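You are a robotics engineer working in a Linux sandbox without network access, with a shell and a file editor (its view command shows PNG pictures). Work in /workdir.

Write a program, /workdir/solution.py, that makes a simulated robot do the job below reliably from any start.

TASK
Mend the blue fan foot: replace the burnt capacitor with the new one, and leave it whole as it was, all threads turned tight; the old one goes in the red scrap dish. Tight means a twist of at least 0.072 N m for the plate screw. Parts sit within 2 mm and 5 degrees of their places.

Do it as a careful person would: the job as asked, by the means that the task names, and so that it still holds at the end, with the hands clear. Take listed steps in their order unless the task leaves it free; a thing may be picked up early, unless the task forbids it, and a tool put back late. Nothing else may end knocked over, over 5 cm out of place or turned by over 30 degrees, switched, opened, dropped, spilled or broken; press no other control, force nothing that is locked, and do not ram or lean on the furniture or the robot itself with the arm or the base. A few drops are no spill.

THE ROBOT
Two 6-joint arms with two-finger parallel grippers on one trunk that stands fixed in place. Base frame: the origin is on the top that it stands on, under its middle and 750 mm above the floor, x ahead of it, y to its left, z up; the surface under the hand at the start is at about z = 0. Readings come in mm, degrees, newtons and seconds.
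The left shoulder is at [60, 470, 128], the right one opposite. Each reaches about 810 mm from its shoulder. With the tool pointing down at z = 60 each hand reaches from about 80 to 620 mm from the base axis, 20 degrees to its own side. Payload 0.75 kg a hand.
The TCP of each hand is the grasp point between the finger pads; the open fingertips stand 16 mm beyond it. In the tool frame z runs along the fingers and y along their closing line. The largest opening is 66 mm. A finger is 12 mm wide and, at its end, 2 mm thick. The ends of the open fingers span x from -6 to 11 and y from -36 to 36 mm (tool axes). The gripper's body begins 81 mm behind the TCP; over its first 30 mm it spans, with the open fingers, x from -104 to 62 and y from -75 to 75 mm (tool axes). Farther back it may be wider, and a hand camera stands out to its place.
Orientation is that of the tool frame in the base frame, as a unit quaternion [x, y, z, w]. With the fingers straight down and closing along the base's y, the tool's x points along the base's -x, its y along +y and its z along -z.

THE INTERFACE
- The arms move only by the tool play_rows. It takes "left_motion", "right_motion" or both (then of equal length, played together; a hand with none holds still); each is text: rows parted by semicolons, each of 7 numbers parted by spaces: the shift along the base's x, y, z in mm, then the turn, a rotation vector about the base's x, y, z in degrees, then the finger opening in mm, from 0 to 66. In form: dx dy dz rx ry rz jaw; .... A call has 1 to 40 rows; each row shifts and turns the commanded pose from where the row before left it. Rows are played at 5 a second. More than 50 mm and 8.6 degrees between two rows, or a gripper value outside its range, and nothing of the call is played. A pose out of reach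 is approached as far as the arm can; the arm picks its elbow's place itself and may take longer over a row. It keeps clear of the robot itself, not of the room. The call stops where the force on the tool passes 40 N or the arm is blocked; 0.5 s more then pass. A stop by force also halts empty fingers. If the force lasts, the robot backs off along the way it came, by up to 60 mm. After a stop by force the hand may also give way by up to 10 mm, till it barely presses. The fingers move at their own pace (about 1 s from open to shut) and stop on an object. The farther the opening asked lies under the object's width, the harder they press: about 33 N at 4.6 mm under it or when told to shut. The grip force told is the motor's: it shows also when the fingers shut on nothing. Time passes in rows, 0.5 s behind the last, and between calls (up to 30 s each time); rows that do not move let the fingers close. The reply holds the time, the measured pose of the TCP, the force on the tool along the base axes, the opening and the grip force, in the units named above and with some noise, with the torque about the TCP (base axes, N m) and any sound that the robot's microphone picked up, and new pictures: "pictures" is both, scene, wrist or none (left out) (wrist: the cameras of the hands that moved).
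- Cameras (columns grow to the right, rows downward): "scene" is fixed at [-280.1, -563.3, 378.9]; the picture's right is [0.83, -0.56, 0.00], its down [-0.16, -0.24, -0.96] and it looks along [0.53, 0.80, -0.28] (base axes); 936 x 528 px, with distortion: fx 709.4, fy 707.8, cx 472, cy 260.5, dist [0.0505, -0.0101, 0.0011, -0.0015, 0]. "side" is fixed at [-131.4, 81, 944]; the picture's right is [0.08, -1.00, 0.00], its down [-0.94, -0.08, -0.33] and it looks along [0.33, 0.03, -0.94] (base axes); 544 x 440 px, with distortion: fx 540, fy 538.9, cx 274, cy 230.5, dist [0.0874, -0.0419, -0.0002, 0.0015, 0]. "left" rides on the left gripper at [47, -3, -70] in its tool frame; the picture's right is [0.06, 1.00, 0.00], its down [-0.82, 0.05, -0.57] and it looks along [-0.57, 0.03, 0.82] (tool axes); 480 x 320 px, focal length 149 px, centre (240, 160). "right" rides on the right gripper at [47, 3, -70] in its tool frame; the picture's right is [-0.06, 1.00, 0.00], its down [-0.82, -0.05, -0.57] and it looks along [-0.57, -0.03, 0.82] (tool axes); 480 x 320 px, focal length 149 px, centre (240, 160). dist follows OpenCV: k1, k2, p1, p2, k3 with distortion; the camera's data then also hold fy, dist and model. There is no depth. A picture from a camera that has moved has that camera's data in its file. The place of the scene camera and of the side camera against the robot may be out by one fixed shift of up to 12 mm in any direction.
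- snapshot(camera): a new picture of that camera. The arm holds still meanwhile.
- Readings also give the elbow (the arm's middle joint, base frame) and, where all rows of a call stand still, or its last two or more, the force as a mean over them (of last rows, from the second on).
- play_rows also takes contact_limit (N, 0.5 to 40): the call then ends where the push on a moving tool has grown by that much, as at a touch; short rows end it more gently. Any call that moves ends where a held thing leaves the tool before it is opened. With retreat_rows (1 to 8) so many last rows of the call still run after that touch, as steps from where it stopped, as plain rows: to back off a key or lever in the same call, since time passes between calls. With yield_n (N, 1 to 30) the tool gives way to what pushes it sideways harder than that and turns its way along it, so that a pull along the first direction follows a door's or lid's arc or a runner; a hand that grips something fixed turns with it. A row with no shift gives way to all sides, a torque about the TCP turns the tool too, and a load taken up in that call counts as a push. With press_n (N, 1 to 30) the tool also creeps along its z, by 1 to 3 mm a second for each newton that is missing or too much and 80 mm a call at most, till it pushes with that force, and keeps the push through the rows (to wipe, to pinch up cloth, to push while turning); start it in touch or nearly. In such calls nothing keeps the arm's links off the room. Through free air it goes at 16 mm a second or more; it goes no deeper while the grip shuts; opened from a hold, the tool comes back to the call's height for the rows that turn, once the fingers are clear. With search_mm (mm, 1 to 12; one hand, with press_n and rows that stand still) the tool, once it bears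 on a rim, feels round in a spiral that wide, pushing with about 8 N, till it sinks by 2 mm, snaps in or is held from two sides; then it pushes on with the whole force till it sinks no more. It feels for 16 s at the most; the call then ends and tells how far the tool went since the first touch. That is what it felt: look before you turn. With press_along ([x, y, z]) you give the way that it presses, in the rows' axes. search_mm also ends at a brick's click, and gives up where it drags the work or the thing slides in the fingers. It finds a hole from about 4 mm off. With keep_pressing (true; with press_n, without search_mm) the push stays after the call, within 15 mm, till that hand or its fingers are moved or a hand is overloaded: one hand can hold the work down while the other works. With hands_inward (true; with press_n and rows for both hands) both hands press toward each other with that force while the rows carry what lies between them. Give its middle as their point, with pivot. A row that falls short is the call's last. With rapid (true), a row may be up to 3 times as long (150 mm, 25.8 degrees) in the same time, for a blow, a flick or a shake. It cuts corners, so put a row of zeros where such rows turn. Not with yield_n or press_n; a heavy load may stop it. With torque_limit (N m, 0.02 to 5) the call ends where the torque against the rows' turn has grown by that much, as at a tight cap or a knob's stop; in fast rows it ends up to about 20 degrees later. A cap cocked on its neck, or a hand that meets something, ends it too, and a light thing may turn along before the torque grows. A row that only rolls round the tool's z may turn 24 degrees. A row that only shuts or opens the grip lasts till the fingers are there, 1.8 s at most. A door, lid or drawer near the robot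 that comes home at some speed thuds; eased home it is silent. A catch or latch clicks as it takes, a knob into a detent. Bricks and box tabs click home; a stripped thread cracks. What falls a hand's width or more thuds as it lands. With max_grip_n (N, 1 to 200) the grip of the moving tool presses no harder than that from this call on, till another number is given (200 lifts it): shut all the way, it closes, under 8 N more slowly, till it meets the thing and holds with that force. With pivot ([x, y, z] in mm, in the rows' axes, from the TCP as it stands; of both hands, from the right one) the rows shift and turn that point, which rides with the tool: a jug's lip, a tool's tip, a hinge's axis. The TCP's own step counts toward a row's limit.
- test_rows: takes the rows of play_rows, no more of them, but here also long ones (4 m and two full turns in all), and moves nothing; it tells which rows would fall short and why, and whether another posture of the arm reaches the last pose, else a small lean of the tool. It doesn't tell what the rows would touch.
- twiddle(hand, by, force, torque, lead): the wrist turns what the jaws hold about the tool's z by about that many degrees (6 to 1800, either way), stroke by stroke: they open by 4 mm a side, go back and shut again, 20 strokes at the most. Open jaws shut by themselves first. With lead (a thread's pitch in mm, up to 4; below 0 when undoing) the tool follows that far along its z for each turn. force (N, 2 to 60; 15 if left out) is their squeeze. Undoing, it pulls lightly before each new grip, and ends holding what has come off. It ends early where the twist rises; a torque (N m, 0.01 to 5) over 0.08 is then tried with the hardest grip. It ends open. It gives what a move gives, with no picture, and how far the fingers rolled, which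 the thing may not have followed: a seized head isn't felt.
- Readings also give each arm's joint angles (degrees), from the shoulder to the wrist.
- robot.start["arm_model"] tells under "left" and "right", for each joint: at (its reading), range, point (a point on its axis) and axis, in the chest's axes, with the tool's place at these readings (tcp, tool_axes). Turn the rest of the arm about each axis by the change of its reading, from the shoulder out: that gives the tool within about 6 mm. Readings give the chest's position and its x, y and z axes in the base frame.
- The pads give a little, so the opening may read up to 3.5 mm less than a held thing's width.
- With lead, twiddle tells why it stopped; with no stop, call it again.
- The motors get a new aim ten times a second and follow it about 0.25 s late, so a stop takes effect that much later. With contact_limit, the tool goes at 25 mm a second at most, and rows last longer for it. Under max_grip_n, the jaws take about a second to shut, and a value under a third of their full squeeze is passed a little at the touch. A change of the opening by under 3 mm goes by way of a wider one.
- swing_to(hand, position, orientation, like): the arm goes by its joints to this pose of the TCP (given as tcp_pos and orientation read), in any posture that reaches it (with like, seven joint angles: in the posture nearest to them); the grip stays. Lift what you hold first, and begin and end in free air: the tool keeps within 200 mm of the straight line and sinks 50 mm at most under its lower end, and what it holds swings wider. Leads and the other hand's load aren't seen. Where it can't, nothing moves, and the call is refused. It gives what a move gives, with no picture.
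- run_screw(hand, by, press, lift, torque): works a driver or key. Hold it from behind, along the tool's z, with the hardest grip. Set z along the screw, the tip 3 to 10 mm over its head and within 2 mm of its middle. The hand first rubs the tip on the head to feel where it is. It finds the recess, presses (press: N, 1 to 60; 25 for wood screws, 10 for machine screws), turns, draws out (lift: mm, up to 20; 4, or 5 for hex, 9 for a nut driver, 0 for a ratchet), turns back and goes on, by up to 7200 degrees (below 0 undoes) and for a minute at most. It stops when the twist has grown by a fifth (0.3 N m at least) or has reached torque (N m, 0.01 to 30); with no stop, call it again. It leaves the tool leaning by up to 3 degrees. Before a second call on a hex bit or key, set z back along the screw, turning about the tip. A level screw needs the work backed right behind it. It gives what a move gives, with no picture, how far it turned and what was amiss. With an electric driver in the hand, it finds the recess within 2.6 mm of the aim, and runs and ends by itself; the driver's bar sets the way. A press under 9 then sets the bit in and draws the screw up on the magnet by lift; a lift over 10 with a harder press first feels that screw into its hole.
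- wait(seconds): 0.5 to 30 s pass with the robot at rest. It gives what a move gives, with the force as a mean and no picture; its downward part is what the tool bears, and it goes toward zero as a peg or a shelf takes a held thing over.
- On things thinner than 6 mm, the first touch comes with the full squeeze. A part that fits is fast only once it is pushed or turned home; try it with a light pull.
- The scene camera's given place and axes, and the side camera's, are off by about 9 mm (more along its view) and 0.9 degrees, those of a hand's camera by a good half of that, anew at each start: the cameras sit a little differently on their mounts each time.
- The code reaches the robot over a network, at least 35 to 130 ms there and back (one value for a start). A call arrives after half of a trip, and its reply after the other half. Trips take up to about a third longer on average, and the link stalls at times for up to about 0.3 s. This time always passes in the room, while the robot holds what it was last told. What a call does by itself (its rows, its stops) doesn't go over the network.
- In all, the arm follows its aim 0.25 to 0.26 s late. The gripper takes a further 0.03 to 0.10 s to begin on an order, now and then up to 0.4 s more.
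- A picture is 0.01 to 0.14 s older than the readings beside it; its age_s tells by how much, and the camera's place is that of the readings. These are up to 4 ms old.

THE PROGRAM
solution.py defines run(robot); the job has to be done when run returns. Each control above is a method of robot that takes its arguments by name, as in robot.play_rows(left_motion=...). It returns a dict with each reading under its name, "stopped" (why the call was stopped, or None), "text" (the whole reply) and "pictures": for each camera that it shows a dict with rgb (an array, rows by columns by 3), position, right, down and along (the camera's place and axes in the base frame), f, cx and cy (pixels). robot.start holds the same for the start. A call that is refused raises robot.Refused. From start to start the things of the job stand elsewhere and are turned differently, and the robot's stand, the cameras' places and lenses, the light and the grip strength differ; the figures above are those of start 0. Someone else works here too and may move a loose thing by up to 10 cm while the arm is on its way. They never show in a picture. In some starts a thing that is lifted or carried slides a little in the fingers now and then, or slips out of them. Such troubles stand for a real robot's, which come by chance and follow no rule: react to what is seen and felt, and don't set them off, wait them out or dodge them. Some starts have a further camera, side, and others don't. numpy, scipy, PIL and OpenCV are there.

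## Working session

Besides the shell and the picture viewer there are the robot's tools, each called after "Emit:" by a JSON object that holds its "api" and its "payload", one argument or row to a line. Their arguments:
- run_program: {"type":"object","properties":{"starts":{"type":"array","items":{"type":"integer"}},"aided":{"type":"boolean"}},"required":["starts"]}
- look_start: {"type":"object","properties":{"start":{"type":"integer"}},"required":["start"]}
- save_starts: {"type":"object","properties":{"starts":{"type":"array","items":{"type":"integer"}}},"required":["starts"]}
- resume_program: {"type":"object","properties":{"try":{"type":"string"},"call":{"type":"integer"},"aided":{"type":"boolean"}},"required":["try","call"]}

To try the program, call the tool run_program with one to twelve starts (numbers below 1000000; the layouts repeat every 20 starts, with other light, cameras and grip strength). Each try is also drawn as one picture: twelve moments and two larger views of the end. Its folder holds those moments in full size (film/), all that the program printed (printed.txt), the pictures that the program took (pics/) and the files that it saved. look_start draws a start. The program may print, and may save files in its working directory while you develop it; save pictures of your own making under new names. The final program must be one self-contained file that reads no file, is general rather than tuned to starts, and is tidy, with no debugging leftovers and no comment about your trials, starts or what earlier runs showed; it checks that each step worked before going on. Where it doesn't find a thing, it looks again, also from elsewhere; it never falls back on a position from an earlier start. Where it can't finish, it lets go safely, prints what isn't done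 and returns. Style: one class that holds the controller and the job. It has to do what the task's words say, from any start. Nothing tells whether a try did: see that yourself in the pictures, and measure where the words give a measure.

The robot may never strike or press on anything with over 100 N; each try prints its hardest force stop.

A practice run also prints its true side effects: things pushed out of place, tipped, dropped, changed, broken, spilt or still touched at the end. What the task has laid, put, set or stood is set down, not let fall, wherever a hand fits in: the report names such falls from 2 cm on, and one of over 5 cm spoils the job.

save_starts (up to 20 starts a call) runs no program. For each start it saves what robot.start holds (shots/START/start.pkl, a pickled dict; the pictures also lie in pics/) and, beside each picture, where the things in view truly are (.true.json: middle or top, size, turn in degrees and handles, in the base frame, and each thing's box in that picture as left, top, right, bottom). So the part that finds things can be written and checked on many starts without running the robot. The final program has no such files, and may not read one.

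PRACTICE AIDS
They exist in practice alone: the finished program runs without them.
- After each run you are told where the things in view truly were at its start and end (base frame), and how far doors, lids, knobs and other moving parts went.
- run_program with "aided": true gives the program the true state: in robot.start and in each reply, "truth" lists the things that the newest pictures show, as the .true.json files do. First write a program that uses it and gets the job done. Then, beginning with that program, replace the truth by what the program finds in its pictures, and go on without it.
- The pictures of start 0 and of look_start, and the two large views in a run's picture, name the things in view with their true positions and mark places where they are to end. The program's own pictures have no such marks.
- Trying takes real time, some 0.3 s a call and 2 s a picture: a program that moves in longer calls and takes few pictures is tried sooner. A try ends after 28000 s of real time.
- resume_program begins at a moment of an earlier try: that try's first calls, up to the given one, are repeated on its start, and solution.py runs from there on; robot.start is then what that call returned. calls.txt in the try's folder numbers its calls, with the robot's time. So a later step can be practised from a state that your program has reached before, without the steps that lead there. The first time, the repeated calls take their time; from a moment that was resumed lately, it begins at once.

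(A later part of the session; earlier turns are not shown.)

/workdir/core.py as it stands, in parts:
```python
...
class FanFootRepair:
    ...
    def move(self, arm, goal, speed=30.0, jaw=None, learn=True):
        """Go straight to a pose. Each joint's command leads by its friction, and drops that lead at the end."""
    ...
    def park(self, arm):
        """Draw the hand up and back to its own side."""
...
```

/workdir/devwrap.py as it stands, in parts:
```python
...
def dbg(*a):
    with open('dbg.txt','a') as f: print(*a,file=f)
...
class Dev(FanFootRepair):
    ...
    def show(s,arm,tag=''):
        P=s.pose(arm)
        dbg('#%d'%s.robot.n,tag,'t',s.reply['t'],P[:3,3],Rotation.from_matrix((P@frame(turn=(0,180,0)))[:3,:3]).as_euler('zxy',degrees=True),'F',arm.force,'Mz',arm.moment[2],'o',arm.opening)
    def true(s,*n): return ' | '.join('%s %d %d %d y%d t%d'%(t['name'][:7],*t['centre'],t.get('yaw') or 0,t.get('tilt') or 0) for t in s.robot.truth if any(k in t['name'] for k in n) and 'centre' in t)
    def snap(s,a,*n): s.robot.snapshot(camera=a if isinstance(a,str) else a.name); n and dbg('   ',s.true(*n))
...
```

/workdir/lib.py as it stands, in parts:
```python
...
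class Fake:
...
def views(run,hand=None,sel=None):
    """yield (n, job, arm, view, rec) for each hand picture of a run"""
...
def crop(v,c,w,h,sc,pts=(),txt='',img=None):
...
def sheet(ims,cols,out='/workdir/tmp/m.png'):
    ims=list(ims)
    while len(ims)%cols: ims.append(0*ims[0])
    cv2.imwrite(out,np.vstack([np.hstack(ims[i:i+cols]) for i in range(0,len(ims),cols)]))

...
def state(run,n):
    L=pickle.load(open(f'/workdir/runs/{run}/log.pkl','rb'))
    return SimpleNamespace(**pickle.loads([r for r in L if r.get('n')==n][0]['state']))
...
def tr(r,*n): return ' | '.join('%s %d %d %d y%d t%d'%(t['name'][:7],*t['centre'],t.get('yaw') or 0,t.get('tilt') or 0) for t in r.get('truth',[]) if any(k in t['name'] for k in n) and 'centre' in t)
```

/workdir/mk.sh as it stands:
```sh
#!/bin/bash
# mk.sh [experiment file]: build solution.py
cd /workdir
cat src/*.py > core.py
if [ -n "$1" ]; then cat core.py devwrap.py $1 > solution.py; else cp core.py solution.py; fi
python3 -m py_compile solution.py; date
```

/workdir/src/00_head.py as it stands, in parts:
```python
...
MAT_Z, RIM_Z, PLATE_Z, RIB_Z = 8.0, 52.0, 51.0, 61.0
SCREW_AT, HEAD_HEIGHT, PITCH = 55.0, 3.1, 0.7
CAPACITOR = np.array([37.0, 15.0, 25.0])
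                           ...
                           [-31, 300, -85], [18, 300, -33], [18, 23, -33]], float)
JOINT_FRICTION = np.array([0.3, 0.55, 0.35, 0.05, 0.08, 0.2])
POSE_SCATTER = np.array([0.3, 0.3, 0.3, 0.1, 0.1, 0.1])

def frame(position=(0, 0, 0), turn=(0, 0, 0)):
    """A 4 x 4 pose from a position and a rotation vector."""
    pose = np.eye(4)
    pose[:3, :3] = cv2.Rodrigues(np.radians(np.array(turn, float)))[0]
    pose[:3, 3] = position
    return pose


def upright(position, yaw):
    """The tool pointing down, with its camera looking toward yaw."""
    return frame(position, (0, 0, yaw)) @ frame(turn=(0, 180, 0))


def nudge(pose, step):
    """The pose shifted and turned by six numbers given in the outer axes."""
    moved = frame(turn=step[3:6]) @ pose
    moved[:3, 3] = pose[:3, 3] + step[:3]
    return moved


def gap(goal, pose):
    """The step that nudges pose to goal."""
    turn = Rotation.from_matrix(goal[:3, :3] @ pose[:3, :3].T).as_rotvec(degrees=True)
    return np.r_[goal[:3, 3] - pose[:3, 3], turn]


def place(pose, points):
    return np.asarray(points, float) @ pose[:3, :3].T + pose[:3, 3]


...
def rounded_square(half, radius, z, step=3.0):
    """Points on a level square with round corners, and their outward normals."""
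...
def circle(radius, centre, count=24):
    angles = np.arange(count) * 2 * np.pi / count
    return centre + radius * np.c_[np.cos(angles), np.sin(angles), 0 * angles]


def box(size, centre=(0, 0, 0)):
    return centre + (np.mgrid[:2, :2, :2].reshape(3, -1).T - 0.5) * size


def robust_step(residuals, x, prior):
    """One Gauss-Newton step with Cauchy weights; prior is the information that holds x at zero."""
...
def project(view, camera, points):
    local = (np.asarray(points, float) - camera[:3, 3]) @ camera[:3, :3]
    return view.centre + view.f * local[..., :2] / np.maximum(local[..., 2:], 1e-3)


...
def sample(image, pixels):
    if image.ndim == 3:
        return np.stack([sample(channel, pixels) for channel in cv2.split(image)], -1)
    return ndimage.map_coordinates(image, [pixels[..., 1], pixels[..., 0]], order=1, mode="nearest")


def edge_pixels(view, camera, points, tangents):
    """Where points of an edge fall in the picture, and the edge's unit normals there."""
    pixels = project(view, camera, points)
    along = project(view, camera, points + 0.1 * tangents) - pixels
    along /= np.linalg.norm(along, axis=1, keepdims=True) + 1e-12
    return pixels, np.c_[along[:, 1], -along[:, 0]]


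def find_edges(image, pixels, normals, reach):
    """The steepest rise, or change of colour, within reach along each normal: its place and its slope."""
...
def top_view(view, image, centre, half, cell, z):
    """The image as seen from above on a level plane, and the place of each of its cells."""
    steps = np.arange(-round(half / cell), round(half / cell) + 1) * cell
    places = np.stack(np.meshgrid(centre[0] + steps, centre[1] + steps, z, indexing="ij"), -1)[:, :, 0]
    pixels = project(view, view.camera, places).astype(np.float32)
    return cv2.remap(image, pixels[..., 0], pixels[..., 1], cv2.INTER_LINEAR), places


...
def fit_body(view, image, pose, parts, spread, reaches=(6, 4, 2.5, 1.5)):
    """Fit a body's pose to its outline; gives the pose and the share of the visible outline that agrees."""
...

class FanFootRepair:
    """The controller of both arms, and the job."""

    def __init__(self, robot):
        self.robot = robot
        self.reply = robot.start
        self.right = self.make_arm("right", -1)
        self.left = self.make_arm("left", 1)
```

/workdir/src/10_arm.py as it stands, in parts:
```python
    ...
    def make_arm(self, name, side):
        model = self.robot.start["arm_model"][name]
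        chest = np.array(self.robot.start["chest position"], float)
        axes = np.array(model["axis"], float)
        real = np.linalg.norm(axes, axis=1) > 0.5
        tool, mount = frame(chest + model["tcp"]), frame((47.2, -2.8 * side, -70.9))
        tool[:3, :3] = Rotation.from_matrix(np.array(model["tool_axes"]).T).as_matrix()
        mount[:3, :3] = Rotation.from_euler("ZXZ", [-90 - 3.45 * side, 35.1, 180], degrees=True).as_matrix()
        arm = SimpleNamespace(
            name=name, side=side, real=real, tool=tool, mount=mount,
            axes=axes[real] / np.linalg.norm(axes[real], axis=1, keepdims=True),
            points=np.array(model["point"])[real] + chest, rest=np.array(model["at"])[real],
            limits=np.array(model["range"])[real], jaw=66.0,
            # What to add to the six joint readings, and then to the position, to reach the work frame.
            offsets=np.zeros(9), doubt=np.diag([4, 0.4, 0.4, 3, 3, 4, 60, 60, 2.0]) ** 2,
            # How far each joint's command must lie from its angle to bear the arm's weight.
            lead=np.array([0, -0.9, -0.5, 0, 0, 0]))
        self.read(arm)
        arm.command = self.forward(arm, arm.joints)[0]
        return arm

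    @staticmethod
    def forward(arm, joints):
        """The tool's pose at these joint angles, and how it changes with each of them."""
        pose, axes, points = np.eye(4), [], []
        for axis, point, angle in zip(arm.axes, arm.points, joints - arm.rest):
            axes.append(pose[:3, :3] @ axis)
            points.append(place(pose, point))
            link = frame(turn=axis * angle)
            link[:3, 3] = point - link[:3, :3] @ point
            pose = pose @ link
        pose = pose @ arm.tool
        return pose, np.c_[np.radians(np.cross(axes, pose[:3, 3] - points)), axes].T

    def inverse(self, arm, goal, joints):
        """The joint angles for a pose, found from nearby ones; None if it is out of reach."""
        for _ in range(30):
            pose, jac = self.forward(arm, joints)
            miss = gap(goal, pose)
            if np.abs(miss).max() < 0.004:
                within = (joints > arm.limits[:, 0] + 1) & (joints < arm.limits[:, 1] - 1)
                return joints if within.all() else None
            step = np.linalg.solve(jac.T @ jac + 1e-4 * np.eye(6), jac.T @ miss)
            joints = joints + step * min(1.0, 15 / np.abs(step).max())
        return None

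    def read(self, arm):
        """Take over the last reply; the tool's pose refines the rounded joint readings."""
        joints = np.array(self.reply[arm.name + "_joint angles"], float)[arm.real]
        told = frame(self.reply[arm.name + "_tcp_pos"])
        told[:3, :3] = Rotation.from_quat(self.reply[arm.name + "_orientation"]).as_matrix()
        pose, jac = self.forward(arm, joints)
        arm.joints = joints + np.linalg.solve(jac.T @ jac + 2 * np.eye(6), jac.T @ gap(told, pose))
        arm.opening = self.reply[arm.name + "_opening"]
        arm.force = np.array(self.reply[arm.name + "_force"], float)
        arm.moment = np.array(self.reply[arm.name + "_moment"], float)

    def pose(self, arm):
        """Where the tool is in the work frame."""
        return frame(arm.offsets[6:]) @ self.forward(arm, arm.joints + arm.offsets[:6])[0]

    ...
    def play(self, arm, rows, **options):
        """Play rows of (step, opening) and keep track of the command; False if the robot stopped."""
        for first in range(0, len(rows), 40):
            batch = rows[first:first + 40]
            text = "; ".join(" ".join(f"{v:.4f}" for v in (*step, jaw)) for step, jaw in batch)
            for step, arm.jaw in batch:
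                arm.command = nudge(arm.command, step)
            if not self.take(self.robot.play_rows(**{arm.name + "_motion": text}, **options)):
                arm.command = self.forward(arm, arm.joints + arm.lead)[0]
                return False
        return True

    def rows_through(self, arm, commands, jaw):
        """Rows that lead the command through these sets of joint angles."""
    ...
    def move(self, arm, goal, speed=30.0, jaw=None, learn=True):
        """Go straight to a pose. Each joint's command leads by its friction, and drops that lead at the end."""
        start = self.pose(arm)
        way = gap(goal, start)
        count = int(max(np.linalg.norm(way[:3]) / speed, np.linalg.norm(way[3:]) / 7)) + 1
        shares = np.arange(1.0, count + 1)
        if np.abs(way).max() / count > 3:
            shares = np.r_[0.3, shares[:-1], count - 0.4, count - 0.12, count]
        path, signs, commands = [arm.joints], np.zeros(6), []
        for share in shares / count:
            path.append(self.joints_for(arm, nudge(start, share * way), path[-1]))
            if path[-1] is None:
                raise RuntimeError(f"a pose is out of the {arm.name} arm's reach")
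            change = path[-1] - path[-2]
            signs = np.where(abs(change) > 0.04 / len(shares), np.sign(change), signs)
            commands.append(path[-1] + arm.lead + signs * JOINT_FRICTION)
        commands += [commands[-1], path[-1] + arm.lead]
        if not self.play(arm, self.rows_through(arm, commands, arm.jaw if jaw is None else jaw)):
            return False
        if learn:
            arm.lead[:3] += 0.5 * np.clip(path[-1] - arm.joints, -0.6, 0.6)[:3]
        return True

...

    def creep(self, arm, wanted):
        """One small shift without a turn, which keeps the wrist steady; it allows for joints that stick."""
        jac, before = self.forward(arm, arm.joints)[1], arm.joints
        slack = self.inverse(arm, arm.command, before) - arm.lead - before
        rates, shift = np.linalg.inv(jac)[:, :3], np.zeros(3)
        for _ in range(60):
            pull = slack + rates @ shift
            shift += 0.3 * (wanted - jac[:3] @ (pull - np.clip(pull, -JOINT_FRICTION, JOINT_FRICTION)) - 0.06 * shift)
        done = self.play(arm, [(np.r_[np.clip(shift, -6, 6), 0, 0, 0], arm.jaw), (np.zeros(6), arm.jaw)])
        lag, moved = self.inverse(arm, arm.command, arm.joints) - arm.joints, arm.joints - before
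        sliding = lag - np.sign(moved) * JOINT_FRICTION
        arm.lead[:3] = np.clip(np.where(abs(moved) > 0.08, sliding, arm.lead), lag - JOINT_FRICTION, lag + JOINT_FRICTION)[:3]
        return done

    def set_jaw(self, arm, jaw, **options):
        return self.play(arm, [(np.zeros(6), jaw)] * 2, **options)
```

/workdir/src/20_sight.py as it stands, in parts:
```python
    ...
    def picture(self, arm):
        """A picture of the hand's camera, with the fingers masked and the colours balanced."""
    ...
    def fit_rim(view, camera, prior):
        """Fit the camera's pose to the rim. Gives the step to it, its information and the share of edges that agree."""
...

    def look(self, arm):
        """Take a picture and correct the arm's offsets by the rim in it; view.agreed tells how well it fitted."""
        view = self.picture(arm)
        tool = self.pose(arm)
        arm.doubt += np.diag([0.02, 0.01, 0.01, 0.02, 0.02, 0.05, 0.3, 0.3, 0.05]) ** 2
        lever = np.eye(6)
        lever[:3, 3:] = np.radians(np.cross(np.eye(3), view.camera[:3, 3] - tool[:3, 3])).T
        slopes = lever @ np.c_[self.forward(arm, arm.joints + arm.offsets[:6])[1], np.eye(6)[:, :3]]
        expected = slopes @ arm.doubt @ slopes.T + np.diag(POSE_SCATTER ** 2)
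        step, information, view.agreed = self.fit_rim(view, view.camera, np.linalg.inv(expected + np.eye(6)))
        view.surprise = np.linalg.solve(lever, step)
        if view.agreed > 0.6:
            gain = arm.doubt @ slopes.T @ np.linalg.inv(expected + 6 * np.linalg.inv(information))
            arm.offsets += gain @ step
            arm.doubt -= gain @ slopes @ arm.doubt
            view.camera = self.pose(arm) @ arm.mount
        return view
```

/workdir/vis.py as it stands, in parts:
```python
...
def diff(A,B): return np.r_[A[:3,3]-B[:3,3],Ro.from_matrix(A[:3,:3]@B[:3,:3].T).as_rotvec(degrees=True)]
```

View /workdir/tmp/m.png

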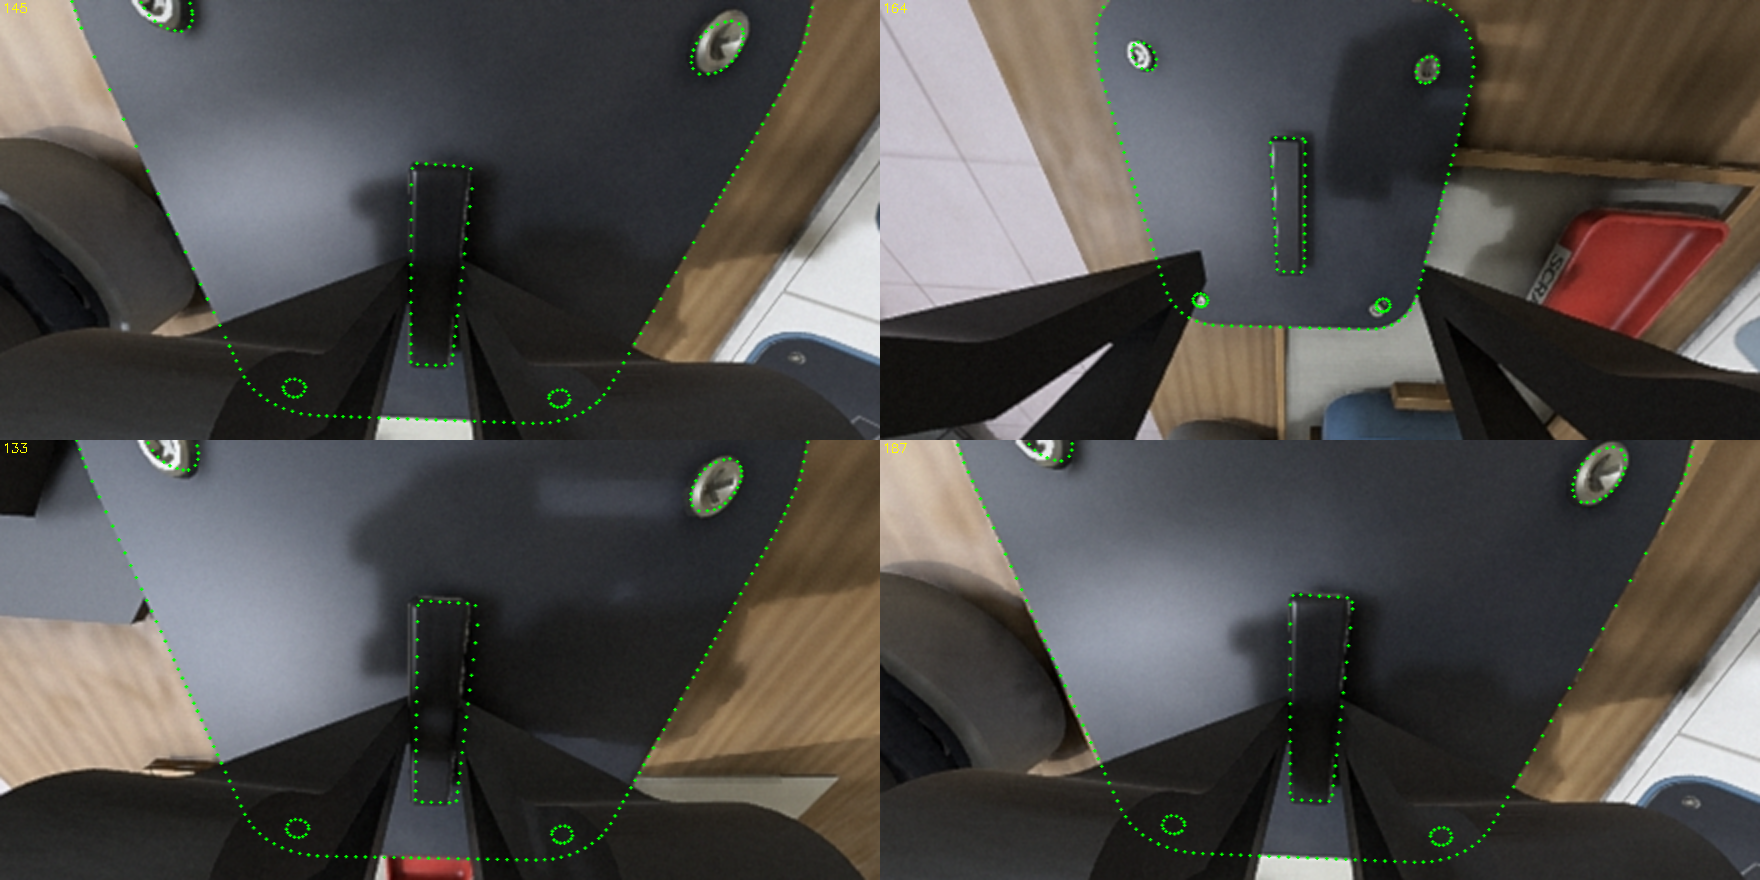

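```bash
cd /workdir && grep -ho "stopped in[^']*" runs/*/dbg.txt | sed 's/[0-9.]\+/N/g' | sort | uniq -c | sort -rn | head; python3 - <<'E'
import re
s=open('src/10_arm.py').read()
i=s.index('    def creep('); k=s.index('    def set_jaw(')
s=s[:i]+'''    def shift(self, arm, step, rests=1):
        """One shift of the command without a turn, which keeps the wrist steady."""
        return self.play(arm, [(np.r_[step, 0, 0, 0], arm.jaw)] + [(STILL, arm.jaw)] * rests)

    def creep(self, arm, point, stride, rests=1):
        """One short step toward a point, allowing for the joints that stick."""
        wanted = np.clip((point - self.pose(arm)[:3, 3]) * [0.7, 0.7, 1], [-2, -2, -stride], [2, 2, stride])
        jac, before, slack = self.forward(arm, arm.joints)[1], arm.joints, arm.slack
        rates, step = np.linalg.inv(jac)[:, :3], np.zeros(3)
        for _ in range(60):
            pull = slack + rates @ step
            step += 0.3 * (wanted - jac[:3] @ (pull - np.clip(pull, -JOINT_FRICTION, JOINT_FRICTION)) - 0.06 * step)
        self.shift(arm, step, rests)
        moved = arm.joints - before
        slack = np.where(abs(moved) > 0.08, np.sign(moved), slack + rates @ step - moved)
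        arm.slack = np.clip(slack, -JOINT_FRICTION, JOINT_FRICTION)

    def steer(self, arm, point, stride=2.5):
        """Creep straight up or down to a point; False if something is in the way."""
        way = point[2] - self.pose(arm)[2, 3]
        for _ in range(int(abs(way) / stride) + 4):
            self.creep(arm, point, stride)
            if (point[2] - self.pose(arm)[2, 3]) * np.sign(way) < 0.6:
                return True
            if arm.force[2] * np.sign(way) < -12:
                break
        return False

    def stiffness(self, arm):
        """How many newtons the tool presses for each mm that its command lies too low."""
        return 3.4e5 / np.sum((arm.command[:2, 3] - arm.points[1, :2]) ** 2)

    def touch_down(self, arm, point, press=4.0):
        """Creep down toward a point till the tool bears on something; gives the push, or 0 if there was none."""
        self.set_jaw(arm, arm.jaw)
        forces = [arm.force[2]]
        while len(forces) < 30 and self.pose(arm)[2, 3] > point[2] + 0.6:
            self.creep(arm, point, np.clip(3 / self.stiffness(arm), 0.6, 2), rests=2)
            push = arm.force[2] - np.median(forces[:3])
            if push > press:
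                return push
            forces.append(arm.force[2])
        return 0.0

    def ease_off(self, arm, push):
        self.shift(arm, (0, 0, push / self.stiffness(arm)))

'''+s[k:]
s=s.replace("return self.play(arm, [(np.zeros(6), jaw)] * 2, **options)","return self.play(arm, [(STILL, jaw)] * 2, **options)")
s=s.replace('''        for first in range(0, len(rows), 40):
''','''        arm.slack = np.zeros(6)
        for first in range(0, len(rows), 40):
''')
s=s.replace('''                arm.command = self.forward(arm, arm.joints + arm.lead)[0]
                return False
''','''                arm.command = self.forward(arm, arm.joints + arm.lead)[0]
                reason = self.reply["stopped"]
                require(options or "left the tool" in reason, f"the {arm.name} arm was stopped: {reason}")
                return False
''')
s=s.replace("lead=np.array([0, -0.9, -0.5, 0, 0, 0]))","lead=np.array([0, -0.9, -0.5, 0, 0, 0]), slack=np.zeros(6))")
s=s.replace('''            if path[-1] is None:
                raise RuntimeError(f"a pose is out of the {arm.name} arm's reach")
''','''            require(path[-1] is not None, f"a pose is out of the {arm.name} arm's reach")
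''')
open('src/10_arm.py','w').write(s)

s=open('src/00_head.py').read()
s=s.replace("JOINT_FRICTION = np.array([0.3, 0.55, 0.35, 0.05, 0.08, 0.2])","JOINT_FRICTION = np.array([0.35, 0.55, 0.38, 0.05, 0.08, 0.2])\nSTILL = np.zeros(6)")
s=s.replace("def frame(",'''def require(condition, trouble):
    if not condition:
        raise RuntimeError(trouble)


def frame(''',1)
s=s.replace("SCREW_AT, HEAD_HEIGHT, PITCH = 55.0, 3.1, 0.7","SCREWS = np.array([[55.0, 55, 0], [-55, 55, 0], [55, -55, 0], [-55, -55, 0]])\nBOSS_Z, HEAD_HEIGHT, PITCH = 48.0, 3.1, 0.7")
open('src/00_head.py','w').write(s)

s=open('src/20_sight.py').read()
s=s.replace('''    def look(self, arm):
        """Take a picture and correct the arm's offsets by the rim in it; view.agreed tells how well it fitted."""''','''    @staticmethod
    def fit_bosses(view, camera, prior):
        """Like fit_rim, for the open foot: by the four screw bosses and the rim's outer edge."""
        radius = np.hypot(*np.mgrid[-20:21, -20:21] * 0.5)
        hole, ring, outside = radius < 2.2, abs(radius - 4.8) < 1.4, abs(radius - 9) < 1
        kernel = np.float32(ring / ring.sum() - 0.6 * hole / hole.sum() - 0.4 * outside / outside.sum())
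        bosses, spots, x = [], [], np.zeros(6)
        for boss in SCREWS + [0, 0, BOSS_Z]:
            plan, places = top_view(view, view.light, boss, 18, 0.5, BOSS_Z)
            _, score, _, (j, i) = cv2.minMaxLoc(cv2.matchTemplate(plan, kernel, cv2.TM_CCOEFF_NORMED))
            spot = places[i + 20, j + 20]
            if score > 0.4 and sample(view.free, project(view, camera, circle(6, spot))).min() > 0.5:
                bosses.append(boss)
                spots.append(project(view, camera, spot))
        if len(bosses) < 2:
            return x, prior, 0.0
        x = robust_step(lambda s: (project(view, nudge(camera, s), bosses) - spots).ravel() / 2, x, prior / 4)[0]
        points, outward = rounded_square(80, 30, RIM_Z)
        points = np.vstack([points] + [circle(size, boss, 12) for boss in bosses for size in (2.6, 6.8)])
        tangents = np.cross([0, 0, 1], np.vstack([outward] + [circle(1, 0, 12)] * 2 * len(bosses)))
        for reach in (2.5, 1.5, 1.5):
            pixels, normals = edge_pixels(view, nudge(camera, x), points, tangents)
            found, slope = find_edges(view.colour, pixels, normals, reach)
            visible = sample(view.free, pixels) > 0.99
            good = visible & (slope > 3)
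            weight = np.clip(slope / 15, 0.3, 1)[good] * 5 / reach
            x, misses, information = robust_step(
                lambda s: ((project(view, nudge(camera, s), points) - found) * normals).sum(1)[good] * weight, x, prior)
        return x, information, np.sum(abs(misses / weight) < 0.75) / max(visible.sum(), 120)

    def unsettle(self, shift=1.0, turn=0.6):
        """Note that the foot may have shifted and turned by about this much."""
        for arm in (self.left, self.right):
            swivel = np.zeros(9)
            swivel[0], swivel[6:] = 1, np.radians(np.cross([0, 0, 1], arm.points[0] + arm.offsets[6:]))
            arm.doubt += turn ** 2 * np.outer(swivel, swivel) + np.diag([0] * 6 + [shift, shift, 0]) ** 2

    def look(self, arm):
        """Take a picture and correct the arm's offsets by the foot in it; view.agreed tells how well it fitted."""''')
s=s.replace("step, information, view.agreed = self.fit_rim(view,","fit = self.fit_rim if self.plate is None else self.fit_bosses\n        step, information, view.agreed = fit(view,")
open('src/20_sight.py','w').write(s)
s=open('src/00_head.py').read()
s=s.replace('''        self.left = self.make_arm("left", 1)
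''','''        self.left = self.make_arm("left", 1)
        self.plate = None  # Its pose while it is off the foot.
''')
open('src/00_head.py','w').write(s)
E
./mk.sh; cat > tmp/b1.py <<'E'
from lib import *
ims=[]
off=state('022_start40',141).left.offsets
for run,sel in (('022_start40',(142,144,171)),('023_start40',(145,163,177,179,181,184)),):
  for n,j,a,v,r in views(run,None,sel):
    if a.name=='left': a.offsets=off.copy()
    j.plate=1; j.unsettle(); w=j.look(a); print(n,a.name,'%.2f'%w.agreed,w.surprise,a.axes[0],tr(r,'blue fan'))
E
./py tmp/b1.py
```

```text
      3 stopped in row N (right hand): the torque grew by the amount asked; the commanded pose is now the measured one
      1 stopped in row N (right hand): the held thing left the tool; the commanded pose is now the measured one
      1 stopped in row N (left hand): the force on the tool passed its limit at N N (the readings are from after the stop); the commanded pose is now the measured one
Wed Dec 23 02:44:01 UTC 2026
142 left 0.97 [ 0.57  0.50  0.12 -0.04  0.04 -0.36] [ 0.00  0.00 -1.00] blue fa 185 29 30 y-89 t0
144 left 0.00 [0.00 0.00 0.00 0.00 0.00 0.00] [ 0.00  0.00 -1.00] blue fa 185 29 30 y-89 t0
171 left 0.00 [0.00 0.00 0.00 0.00 0.00 0.00] [ 0.00  0.00 -1.00] blue fa 185 33 30 y-90 t0
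145 right 1.00 [ 1.82 -0.08  0.87 -0.11  0.77 -0.37] [0.00 0.00 1.00] blue fa 185 29 30 y-89 t0
163 left 0.00 [0.00 0.00 0.00 0.00 0.00 0.00] [ 0.00  0.00 -1.00] blue fa 185 30 30 y-89 t0
177 right 0.99 [ 0.51 -1.01  0.50  0.03  0.24 -0.47] [0.00 0.00 1.00] blue fa 185 30 30 y-89 t0
179 right 0.00 [0.00 0.00 0.00 0.00 0.00 0.00] [0.00 0.00 1.00] blue fa 185 30 30 y-89 t0
181 right 0.95 [-0.15 -0.89  0.57  0.36  0.17 -0.53] [0.00 0.00 1.00] blue fa 185 30 30 y-89 t0
184 right 0.00 [0.00 0.00 0.00 0.00 0.00 0.00] [0.00 0.00 1.00] blue fa 185 30 30 y-89 t0
```

```bash
cd /workdir && python3 - <<'E'
s=open('src/20_sight.py').read()
s=s.replace("np.cross([0, 0, 1], arm.points[0] + arm.offsets[6:])","np.cross(arm.axes[0], arm.points[0] + arm.offsets[6:])")
open('src/20_sight.py','w').write(s)
s=open('src/00_head.py').read()
s=s.replace('''class FanFootRepair:''','''# The plate as convex parts, counted from the middle of its top: the slab, the rib and the screw heads.
SCREW_HEAD = np.vstack([circle(4, (0, 0, 0.6)), circle(4, (0, 0, 2.8)), circle(3.4, (0, 0, 3.7))])
PLATE = [np.vstack([rounded_square(74.3, 24.3, z, 8)[0] for z in (0, -3)]), box((14, 61, 10), (0, 0, 5)),
         *(SCREW_HEAD + screw for screw in SCREWS)]


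class FanFootRepair:''')
open('src/00_head.py','w').write(s)
E
cat > e.py <<'E'
RESUME=[('019_start40',117)]
G=upright((0,0,18),-90)@frame((-3.3,0,0))
def take(d,a,P):
    d.move(a,frame((0,0,12))@P@G,jaw=34); require(d.steer(a,(P@G)[:3,3]),'blocked'); d.set_jaw(a,0); d.show(a,'grip'); require(a.opening>10,'missed')
    a.load=np.linalg.inv(G)
def held(d,a):
    v=d.picture(a); P,ag=fit_body(v,v.colour,d.pose(a)@a.load,PLATE,(0.1,5,5,3,1.5,1),(10,6,4,2.5,1.5))
    a.load=np.linalg.inv(d.pose(a))@P; dbg('   held %.2f'%ag,gap(G@a.load,np.eye(4)),gap(P,np.eye(4))); dbg('     ',d.true('plate','blue fan'))
def main(d):
    d.park(d.right)
    a=d.left
    d.move(a,upright((0,60,200),-90),jaw=66); d.move(a,upright((0,20,120),-90)); d.unsettle(); d.look(a); d.look(a)
    seat=frame((0,0,51))
    take(d,a,seat); d.steer(a,d.pose(a)[:3,3]+[0,0,18],3); held(d,a); d.plate=1
    R=frame((-95,225,16))
    d.move(a,frame((0,0,55))@R@G,25); d.move(a,frame((0,0,18))@R@G,15); d.steer(a,(R@G)[:3,3]+[0,0,3]); d.show(a,'low')
    push=d.touch_down(a,(R@G)[:3,3]-[0,0,8]); d.show(a,'touch %.1f'%push); d.ease_off(a,push); d.show(a,'eased'); d.set_jaw(a,22); d.snap(a,'plate')
    d.move(a,frame((0,0,25))@R@G,10); d.move(a,frame((0,20,70))@R@G,jaw=66)
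    v=d.picture(a); R,ag=fit_body(v,v.colour,R,PLATE[:2],(5,5,3,2,2,3),(10,6,4,2.5,1.5)); dbg(ag,gap(R,np.eye(4)),d.true('plate'))
    d.move(a,upright((0,20,120),-90)); d.unsettle(); d.look(a); d.look(a)
    d.move(a,frame((0,20,70))@R@G); take(d,a,R); d.steer(a,d.pose(a)[:3,3]+[0,0,8]); d.move(a,frame((0,0,60))@R@G,15); held(d,a)
    d.move(a,frame((0,0,22))@seat@np.linalg.inv(a.load),25); held(d,a)
    for dx,dy in ((0,0),(1,0),(0,-1.5),(-2,0),(0,2.5),(3,0),(0,-3.5)):
        T=frame((dx,dy,0))@seat@np.linalg.inv(a.load)
        d.move(a,frame((0,0,20))@T,10)
        d.steer(a,T[:3,3]+[0,0,6],2.5); d.show(a,'low %s %s'%(dx,dy)); d.snap(a,'plate','blue fan')
        push=d.touch_down(a,T[:3,3]-[0,0,5],3); dbg('touch',push,gap(d.pose(a),T)); held(d,a)
        if abs(dx)+abs(dy)<2.2:
          for r in (3,4.5,6):
            if gap(d.pose(a),T)[2]<1: break
            pts=[np.zeros(6)]+[np.r_[r*np.cos(t),r*np.sin(t),0,0,0,0.8*np.sin(1.5*t)] for t in np.arange(16)*np.pi/4]+[np.zeros(6)]
            d.play(a,[(s,0) for s in np.diff(pts,axis=0)]); d.show(a,'wiggle %s'%r); dbg('    ',gap(d.pose(a),T)); d.snap(a,'plate','blue fan')
        d.steer(a,d.pose(a)[:3,3]+[0,0,16],3); d.snap(a,'plate')
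E
./mk.sh e.py
```

```text
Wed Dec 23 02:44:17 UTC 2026
```

Emit:
{"api": "resume_program", "payload": {
  "try": "019_start40",
  "call": 117,
  "aided": true
}}

```text
start 40: the program ran to its end; ended at 627 s after 231 calls; force stops 0; side effects: rp plate is still touched; picture: runs/027_start40/film.png
truly, at the start (base frame, mm): bottom plate middle [185.0, 30.0, 55.0], turned -90.0 degrees; new capacitor middle [141.0, -163.0, 21.0], turned 171.0 degrees; plate screw middle [130.0, 85.0, 47.0], turned -90.0 degrees; plate screw middle [240.0, 85.0, 47.0], turned -90.0 degrees; plate screw middle [130.0, -25.0, 47.0], turned -90.0 degrees; plate screw middle [240.0, -25.0, 47.0], turned -90.0 degrees; red scrap dish top [255.0, 215.0, 12.0], turned -90.0 degrees; cross screwdriver middle [255.0, -175.0, 112.0], turned 173.0 degrees; fan foot leaflet middle [462.0, 77.0, 133.0], turned -86.0 degrees; blue fan foot middle [185.0, 30.0, 30.0], turned -90.0 degrees; repair tray middle [185.0, 30.0, 42.0], turned -90.0 degrees; red scrap dish middle [255.0, 215.0, 17.0], turned -90.0 degrees
truly, at the end (base frame, mm): bottom plate middle [181.0, 24.0, 70.0], turned -90.0 degrees; new capacitor middle [141.0, -167.0, 21.0], turned 171.0 degrees; plate screw middle [126.0, 80.0, 65.0], turned -41.0 degrees; plate screw middle [236.0, 80.0, 62.0], turned 21.0 degrees; plate screw middle [126.0, -30.0, 64.0], turned -45.0 degrees; plate screw middle [237.0, -30.0, 61.0], turned 7.0 degrees; red scrap dish top [254.0, 212.0, 12.0], turned -90.0 degrees; blue fan foot middle [183.0, 25.0, 36.0], turned -90.0 degrees; repair tray middle [184.0, 26.0, 42.0], turned -90.0 degrees; red scrap dish middle [254.0, 212.0, 17.0], turned -90.0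 degrees; cross screwdriver middle [257.0, -179.0, 112.0], turned 168.0 degrees; fan foot leaflet middle [462.0, 77.0, 133.0], turned -86.0 degrees; blue work shorts middle [390.0, -455.0, 29.0], its own corners (two of the hem, then the upper outer ends) [[356.0, -501.0, 2.0], [452.0, -490.0, 1.0], [458.0, -496.0, 35.0], [391.0, -542.0, 1.0]], the middle of its top edge [479.0, -444.0, 55.0], 24% lying open
```

```bash
cd /workdir; cat > dbg <<'E'
#!/bin/bash
cat /workdir/runs/$1*/dbg.txt | sed 's/plate s //g; s/  */ /g; s/\[ /[/g' | cut -c1-${W:-200}
E
chmod +x dbg; ./dbg 027
```

```text
#122 look left 0.91 [0.28 1.03 0.16 -0.05 -0.13 -0.58]
#123 look left 0.91 [-0.07 0.09 0.11 -0.05 -0.08 -0.02]
#131 grip t 401.3 [-0.71 -2.97 67.74] [-90.17 -0.52 -0.18] F [-1.00 1.30 2.90] Mz 0.03 o 13.6
 held 0.86 [0.21 0.13 0.56 0.41 0.43 -0.33] [-0.85 1.37 67.79 1.85 0.81 -0.60]
 bottom 184 30 72 y-90 t2 | 129 84 67 y-41 t2 | 239 85 66 y21 t2 | 130 -26 63 y-45 t2 | 240 -25 62 y9 t2 | blue fa 185 30 30 y-90 t0
#151 low t 423.4 [-94.97 221.52 36.83] [-89.79 -0.71 -0.18] F [0.10 -0.50 -0.20] Mz 0.04 o 13.6
#154 touch 6.0 t 426.7 [-95.14 223.31 33.43] [-89.75 -0.72 -0.16] F [0.50 -0.10 5.00] Mz 0.01 o 13.6
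#155 eased t 427.6 [-95.14 223.31 33.43] [-89.75 -0.72 -0.16] F [0.00 -0.10 4.80] Mz 0.02 o 13.6
 bottom 86 254 20 y-89 t0 | 31 307 12 y-41 t0 | 141 309 12 y22 t0 | 32 197 12 y-45 t0 | 142 200 15 y9 t26
0.6694560669456067 [-94.70 226.82 15.97 -0.35 1.15 -0.81] bottom 86 254 20 y-89 t0 | 31 307 12 y-41 t0 | 141 309 12 y22 t0 | 32 197 12 y-45 t0 | 142 200 15 y9 t26
#162 look left 0.97 [0.30 -0.19 0.00 0.02 0.16 0.09]
#163 look left 0.97 [0.14 -0.02 0.04 0.04 0.13 0.01]
#171 grip t 448.4 [-94.71 224.46 33.67] [-90.80 -0.68 1.21] F [-1.40 -0.50 3.90] Mz 0.0 o 13.6
 held 0.77 [0.17 -1.36 0.06 0.34 -0.63 0.06] [-94.37 225.49 75.73 0.09 0.45 -0.63]
 bottom 88 253 79 y-90 t0 | 33 308 72 y-41 t0 | 143 308 72 y21 t0 | 33 197 72 y-46 t0 | 143 198 72 y10 t0 | blue fa 185 30 30 y-90 t0
 held 0.83 [0.35 -1.37 0.14 0.28 -0.40 0.01] [-0.47 3.22 66.35 0.99 0.74 -0.28]
 bottom 184 32 71 y-89 t1 | 129 86 64 y-41 t1 | 239 87 64 y21 t1 | 130 -24 63 y-45 t1 | 240 -23 62 y10 t1 | blue fa 185 30 30 y-90 t0
#186 low 0 0 t 466.0 [-0.15 -1.07 74.81] [-90.07 -0.70 0.23] F [0.20 -0.50 -0.40] Mz -0.01 o 13.6
 bottom 185 30 61 y-89 t1 | 130 84 53 y-40 t1 | 239 85 54 y22 t1 | 131 -26 55 y-45 t12 | 241 -25 55 y11 t1 | blue fa 185 30 30 y-90 t0
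touch 8.1 [0.17 -0.53 -1.03 0.09 -0.12 0.04]
 held 0.75 [0.34 -0.94 2.83 0.64 -0.20 0.04] [0.21 -0.06 52.67 0.45 0.08 0.07]
 bottom 185 28 55 y-89 t0 | 129 84 52 y-40 t0 | 239 85 52 y22 t0 | 130 -26 52 y-45 t0 | 240 -25 52 y8 t0 | blue fa 185 29 30 y-89 t0
 bottom 185 29 70 y-90 t2 | 130 84 64 y-41 t2 | 240 84 63 y21 t2 | 130 -26 61 y-46 t2 | 240 -26 61 y7 t2
#206 low 1 0 t 483.5 [-0.13 -1.98 71.69] [-89.98 0.12 0.24] F [1.60 -3.80 -1.70] Mz -0.02 o 13.6
 bottom 185 29 58 y-89 t0 | 130 84 52 y-41 t0 | 240 85 52 y21 t0 | 131 -26 52 y-45 t0 | 241 -25 52 y8 t0 | blue fa 185 30 30 y-90 t0
touch 3.8499999999999996 [-0.68 1.33 1.82 0.55 -0.00 0.03]
 held 0.69 [0.38 -1.14 3.01 0.13 -0.48 -0.34] [0.37 1.28 53.02 0.04 -0.29 -0.36]
 bottom 185 30 55 y-89 t0 | 130 84 52 y-41 t0 | 240 85 52 y21 t0 | 131 -26 52 y-45 t0 | 241 -25 52 y8 t0 | blue fa 185 30 30 y-90 t0
#212 wiggle 3 t 491.0 [0.57 -0.97 70.36] [-90.53 -0.57 0.07] F [1.20 -1.30 -1.60] Mz 0.02 o 13.6
 [-0.14 1.22 4.17 0.08 -0.13 -0.49]
 bottom 185 30 57 y-90 t0 | 130 85 52 y-41 t0 | 240 85 52 y21 t0 | 130 -25 52 y-45 t0 | 240 -25 52 y8 t0 | blue fa 185 30 30 y-90 t0
#214 wiggle 4.5 t 495.0 [-0.45 -1.16 70.87] [-90.56 -0.44 0.21] F [-0.10 -1.50 -1.80] Mz -0.06 o 13.6
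 [-1.16 1.03 4.67 0.21 0.01 -0.52]
 bottom 184 30 57 y-90 t0 | 130 85 52 y-41 t0 | 240 85 52 y21 t0 | 130 -25 52 y-45 t0 | 240 -25 52 y7 t0 | blue fa 185 30 30 y-90 t0
#216 wiggle 6 t 499.0 [0.06 -2.15 67.96] [-90.39 -0.47 0.18] F [0.90 -4.30 1.90] Mz -0.04 o 13.6
 [-0.66 0.03 1.77 0.18 -0.02 -0.35]
 bottom 185 28 55 y-90 t0 | 130 84 52 y-41 t0 | 240 84 52 y21 t0 | 130 -26 52 y-46 t0 | 240 -26 52 y7 t0 | blue fa 185 29 30 y-90 t0
 bottom 185 28 72 y-90 t1 | 130 83 66 y-41 t1 | 240 83 65 y21 t1 | 130 -27 63 y-46 t1 | 240 -27 63 y7 t1
#232 low 0 -1.5 t 512.6 [-0.55 -3.08 72.47] [-89.62 0.55 0.48] F [-0.90 8.20 -0.20] Mz -0.09 o 13.6
 bottom 184 28 59 y-89 t0 | 129 83 52 y-40 t0 | 239 85 52 y22 t0 | 130 -27 52 y-45 t0 | 240 -25 52 y8 t0 | blue fa 185 29 30 y-89 t0
touch 3.5 [-0.21 0.44 6.35 0.69 -0.01 0.03]
 held 0.54 [0.36 -0.09 3.94 -0.58 -0.47 -0.23] [-0.23 0.16 58.32 -0.03 0.01 0.15]
 bottom 184 28 59 y-89 t0 | 129 83 52 y-40 t0 | 239 85 52 y22 t0 | 130 -27 52 y-45 t0 | 240 -25 52 y8 t0 | blue fa 185 29 30 y-89 t0
#237 wiggle 3 t 519.0 [0.24 -3.47 69.72] [-89.81 0.78 0.35] F [-1.20 4.50 4.20] Mz 0.0 o 13.6
 [0.48 0.16 3.72 0.91 -0.14 -0.16]
 bottom 185 28 56 y-90 t2 | 129 83 52 y-40 t0 | 239 84 52 y22 t0 | 130 -27 52 y-45 t0 | 240 -26 52 y8 t0 | blue fa 185 29 30 y-90 t0
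#239 wiggle 4.5 t 523.0 [0.55 -3.77 69.65] [-89.83 0.76 0.53] F [-0.60 4.40 6.40] Mz -0.09 o 13.6
 [0.80 -0.15 3.65 0.88 0.05 -0.18]
 bottom 185 28 56 y-90 t2 | 130 83 52 y-40 t0 | 240 84 52 y22 t0 | 130 -27 52 y-45 t0 | 240 -26 52 y8 t0 | blue fa 185 29 30 y-90 t0
#241 wiggle 6 t 527.0 [0.34 -4.09 69.21] [-89.91 1.07 0.57] F [-0.20 4.00 6.80] Mz -0.02 o 13.6
 [0.59 -0.46 3.21 1.20 0.09 -0.27]
 bottom 185 27 56 y-90 t2 | 130 83 52 y-40 t0 | 240 84 52 y22 t0 | 131 -27 52 y-45 t0 | 241 -26 52 y8 t0 | blue fa 185 28 30 y-90 t0
 bottom 185 28 70 y-90 t1 | 130 84 64 y-40 t1 | 240 84 63 y22 t1 | 131 -26 63 y-45 t1 | 241 -26 62 y8 t1
#260 low -2 0 t 544.1 [-1.10 -3.33 71.22] [-89.65 0.43 0.01] F [3.30 -1.70 0.40] Mz -0.21 o 13.6
 bottom 183 28 58 y-90 t0 | 129 84 52 y-41 t0 | 239 84 52 y21 t0 | 129 -26 52 y-45 t0 | 239 -26 52 y7 t0 | blue fa 184 29 30 y-90 t0
touch 3.7500000000000004 [1.09 0.26 4.43 -0.57 -0.74 0.49]
 held 0.39 [0.48 -0.04 4.50 2.46 0.33 -0.97] [-0.65 0.17 55.96 2.47 0.08 -0.24]
 bottom 183 28 57 y-90 t2 | 129 83 52 y-41 t0 | 239 84 52 y21 t0 | 129 -27 52 y-45 t0 | 239 -26 52 y7 t0 | blue fa 184 29 30 y-90 t0
#266 wiggle 3 t 551.5 [-1.19 -3.10 69.18] [-89.17 0.38 -0.39] F [3.90 -0.40 0.60] Mz -0.32 o 13.6
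 [1.04 0.26 4.15 -0.20 -0.86 0.60]
 bottom 183 28 56 y-89 t1 | 129 83 52 y-40 t0 | 239 84 52 y21 t0 | 129 -27 52 y-45 t0 | 239 -26 52 y8 t0 | blue fa 184 29 30 y-90 t0
#268 wiggle 4.5 t 555.5 [-1.59 -3.16 67.49] [-89.23 0.36 -0.45] F [4.60 -0.20 -0.80] Mz -0.18 o 13.6
 [0.64 0.20 2.46 -0.22 -0.92 0.54]
 bottom 183 28 55 y-89 t0 | 129 83 52 y-40 t0 | 239 84 52 y22 t0 | 130 -27 52 y-45 t0 | 240 -26 52 y8 t0 | blue fa 184 29 30 y-90 t0
#270 wiggle 6 t 559.5 [-1.79 -3.45 67.10] [-89.22 0.35 -0.38] F [4.60 -2.10 3.60] Mz -0.19 o 13.6
 [0.44 -0.10 2.07 -0.23 -0.86 0.55]
 bottom 183 28 55 y-89 t0 | 128 83 52 y-40 t0 | 238 84 52 y22 t0 | 129 -27 52 y-45 t0 | 239 -26 52 y8 t0 | blue fa 184 29 30 y-89 t0
 bottom 182 28 70 y-89 t1 | 127 83 62 y-40 t1 | 237 84 65 y22 t1 | 129 -27 61 y-45 t1 | 239 -26 64 y8 t1
#287 low 0 2.5 t 574.7 [-0.11 -0.98 70.87] [-89.12 -3.53 -0.77] F [0.40 -3.30 -1.30] Mz 0.0 o 13.6
 bottom 185 30 58 y-89 t3 | 129 83 52 y-40 t1 | 239 85 52 y22 t1 | 130 -27 53 y-45 t1 | 240 -25 53 y8 t1 | blue fa 185 29 31 y-89 t1
touch 3.5999999999999996 [0.63 -0.61 4.94 -1.23 -0.51 -0.09]
 held 0.61 [0.33 -1.44 3.65 4.36 -0.97 0.02] [0.64 0.14 55.14 0.67 -1.77 0.95]
 bottom 185 30 56 y-89 t2 | 129 83 52 y-40 t0 | 239 85 52 y22 t0 | 130 -27 52 y-45 t0 | 240 -25 52 y8 t0 | blue fa 185 29 30 y-89 t0
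 bottom 185 30 72 y-89 t1 | 129 84 64 y-40 t1 | 239 85 64 y22 t1 | 131 -26 66 y-45 t1 | 241 -25 65 y8 t1
#309 low 3 0 t 593.5 [1.61 -1.45 73.88] [-90.36 -4.95 0.99] F [-4.30 3.30 2.30] Mz 0.04 o 13.6
 bottom 186 29 61 y-90 t4 | 130 85 54 y-41 t2 | 240 85 53 y21 t2 | 131 -25 58 y-45 t2 | 241 -25 56 y7 t2 | blue fa 185 29 33 y-90 t2
touch 6.1 [-1.29 -1.50 4.60 -1.29 -0.07 -0.57]
 held 0.67 [0.48 -0.30 3.69 5.93 -1.94 0.63] [1.90 -0.69 55.51 0.28 -1.01 0.07]
 bottom 186 28 57 y-90 t2 | 130 83 52 y-41 t0 | 240 83 52 y21 t0 | 130 -27 52 y-45 t0 | 240 -27 52 y7 t0 | blue fa 185 28 30 y-90 t0
 bottom 188 29 72 y-90 t1 | 131 83 66 y-41 t1 | 241 83 63 y21 t1 | 131 -27 66 y-45 t1 | 241 -27 63 y7 t1
#333 low 0 -3.5 t 614.4 [0.90 -5.58 73.21] [-89.85 -5.76 1.27] F [1.30 7.20 2.60] Mz -0.2 o 13.6
 bottom 185 24 60 y-90 t2 | 130 80 56 y-41 t2 | 240 81 52 y21 t2 | 130 -30 56 y-45 t2 | 240 -29 52 y8 t2 | blue fa 184 26 32 y-90 t2
touch 6.5 [-0.95 -0.63 4.08 -0.14 -0.86 0.89]
 held 0.67 [0.52 0.45 3.94 6.42 -2.94 0.10] [-0.71 -3.39 55.25 0.35 -1.88 0.42]
 bottom 184 24 56 y-90 t2 | 129 80 52 y-41 t0 | 239 81 52 y21 t0 | 129 -30 52 y-45 t0 | 239 -29 52 y8 t0 | blue fa 184 25 30 y-90 t0
 bottom 181 24 70 y-90 t2 | 126 80 65 y-41 t2 | 236 80 62 y21 t4 | 126 -30 64 y-45 t2 | 237 -30 61 y7 t4
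```

```bash
cd /workdir && cat > tmp/b1.py <<'E'
from lib import *
ims=[]
B=[box((60,124,50),(-10,0,-106)),box((70,44,70),(-69,0,-120)),box((30,30,30),(47,0,-80)),box((60,60,100),(0,0,-180))]
def draw(sh,T):
    R=np.array([sh['right'],sh['down'],sh['along']]); 
    def pj(P):
        l=(place(T,P)-sh['position'])@R.T
        return cv2.projectPoints(l,np.zeros(3),np.zeros(3),np.array([[sh['f'],0,sh['cx']],[0,sh.get('fy',sh['f']),sh['cy']],[0,0,1.]]),np.array(sh['dist']))[0][:,0]
    c=pj([[0,0,-90]])[0]; v=SimpleNamespace(rgb=(255*(sh['rgb']/255)**.55).astype(np.uint8))
    if not(60<c[0]<880 and 30<c[1]<500): return
    pts=[]
    for b in B:
        pts.append(pj(np.vstack([np.linspace(b[i],b[k],9) for i in range(8) for k in range(i) if bin(i^k).count('1')==1])))
    ims.append(crop(v,c,220,220,2.3,pts)); ims.append(crop(v,c,220,220,2.3))
for s in (0,8,3,5,6):
    S=pickle.load(open(f'shots/{s}/start.pkl','rb')); j=FanFootRepair(Fake(S))
    draw(S['pictures']['scene'],j.pose(j.right))
sheet(ims[:8],4)
E
./py tmp/b1.py
```

```text
(no output)
```

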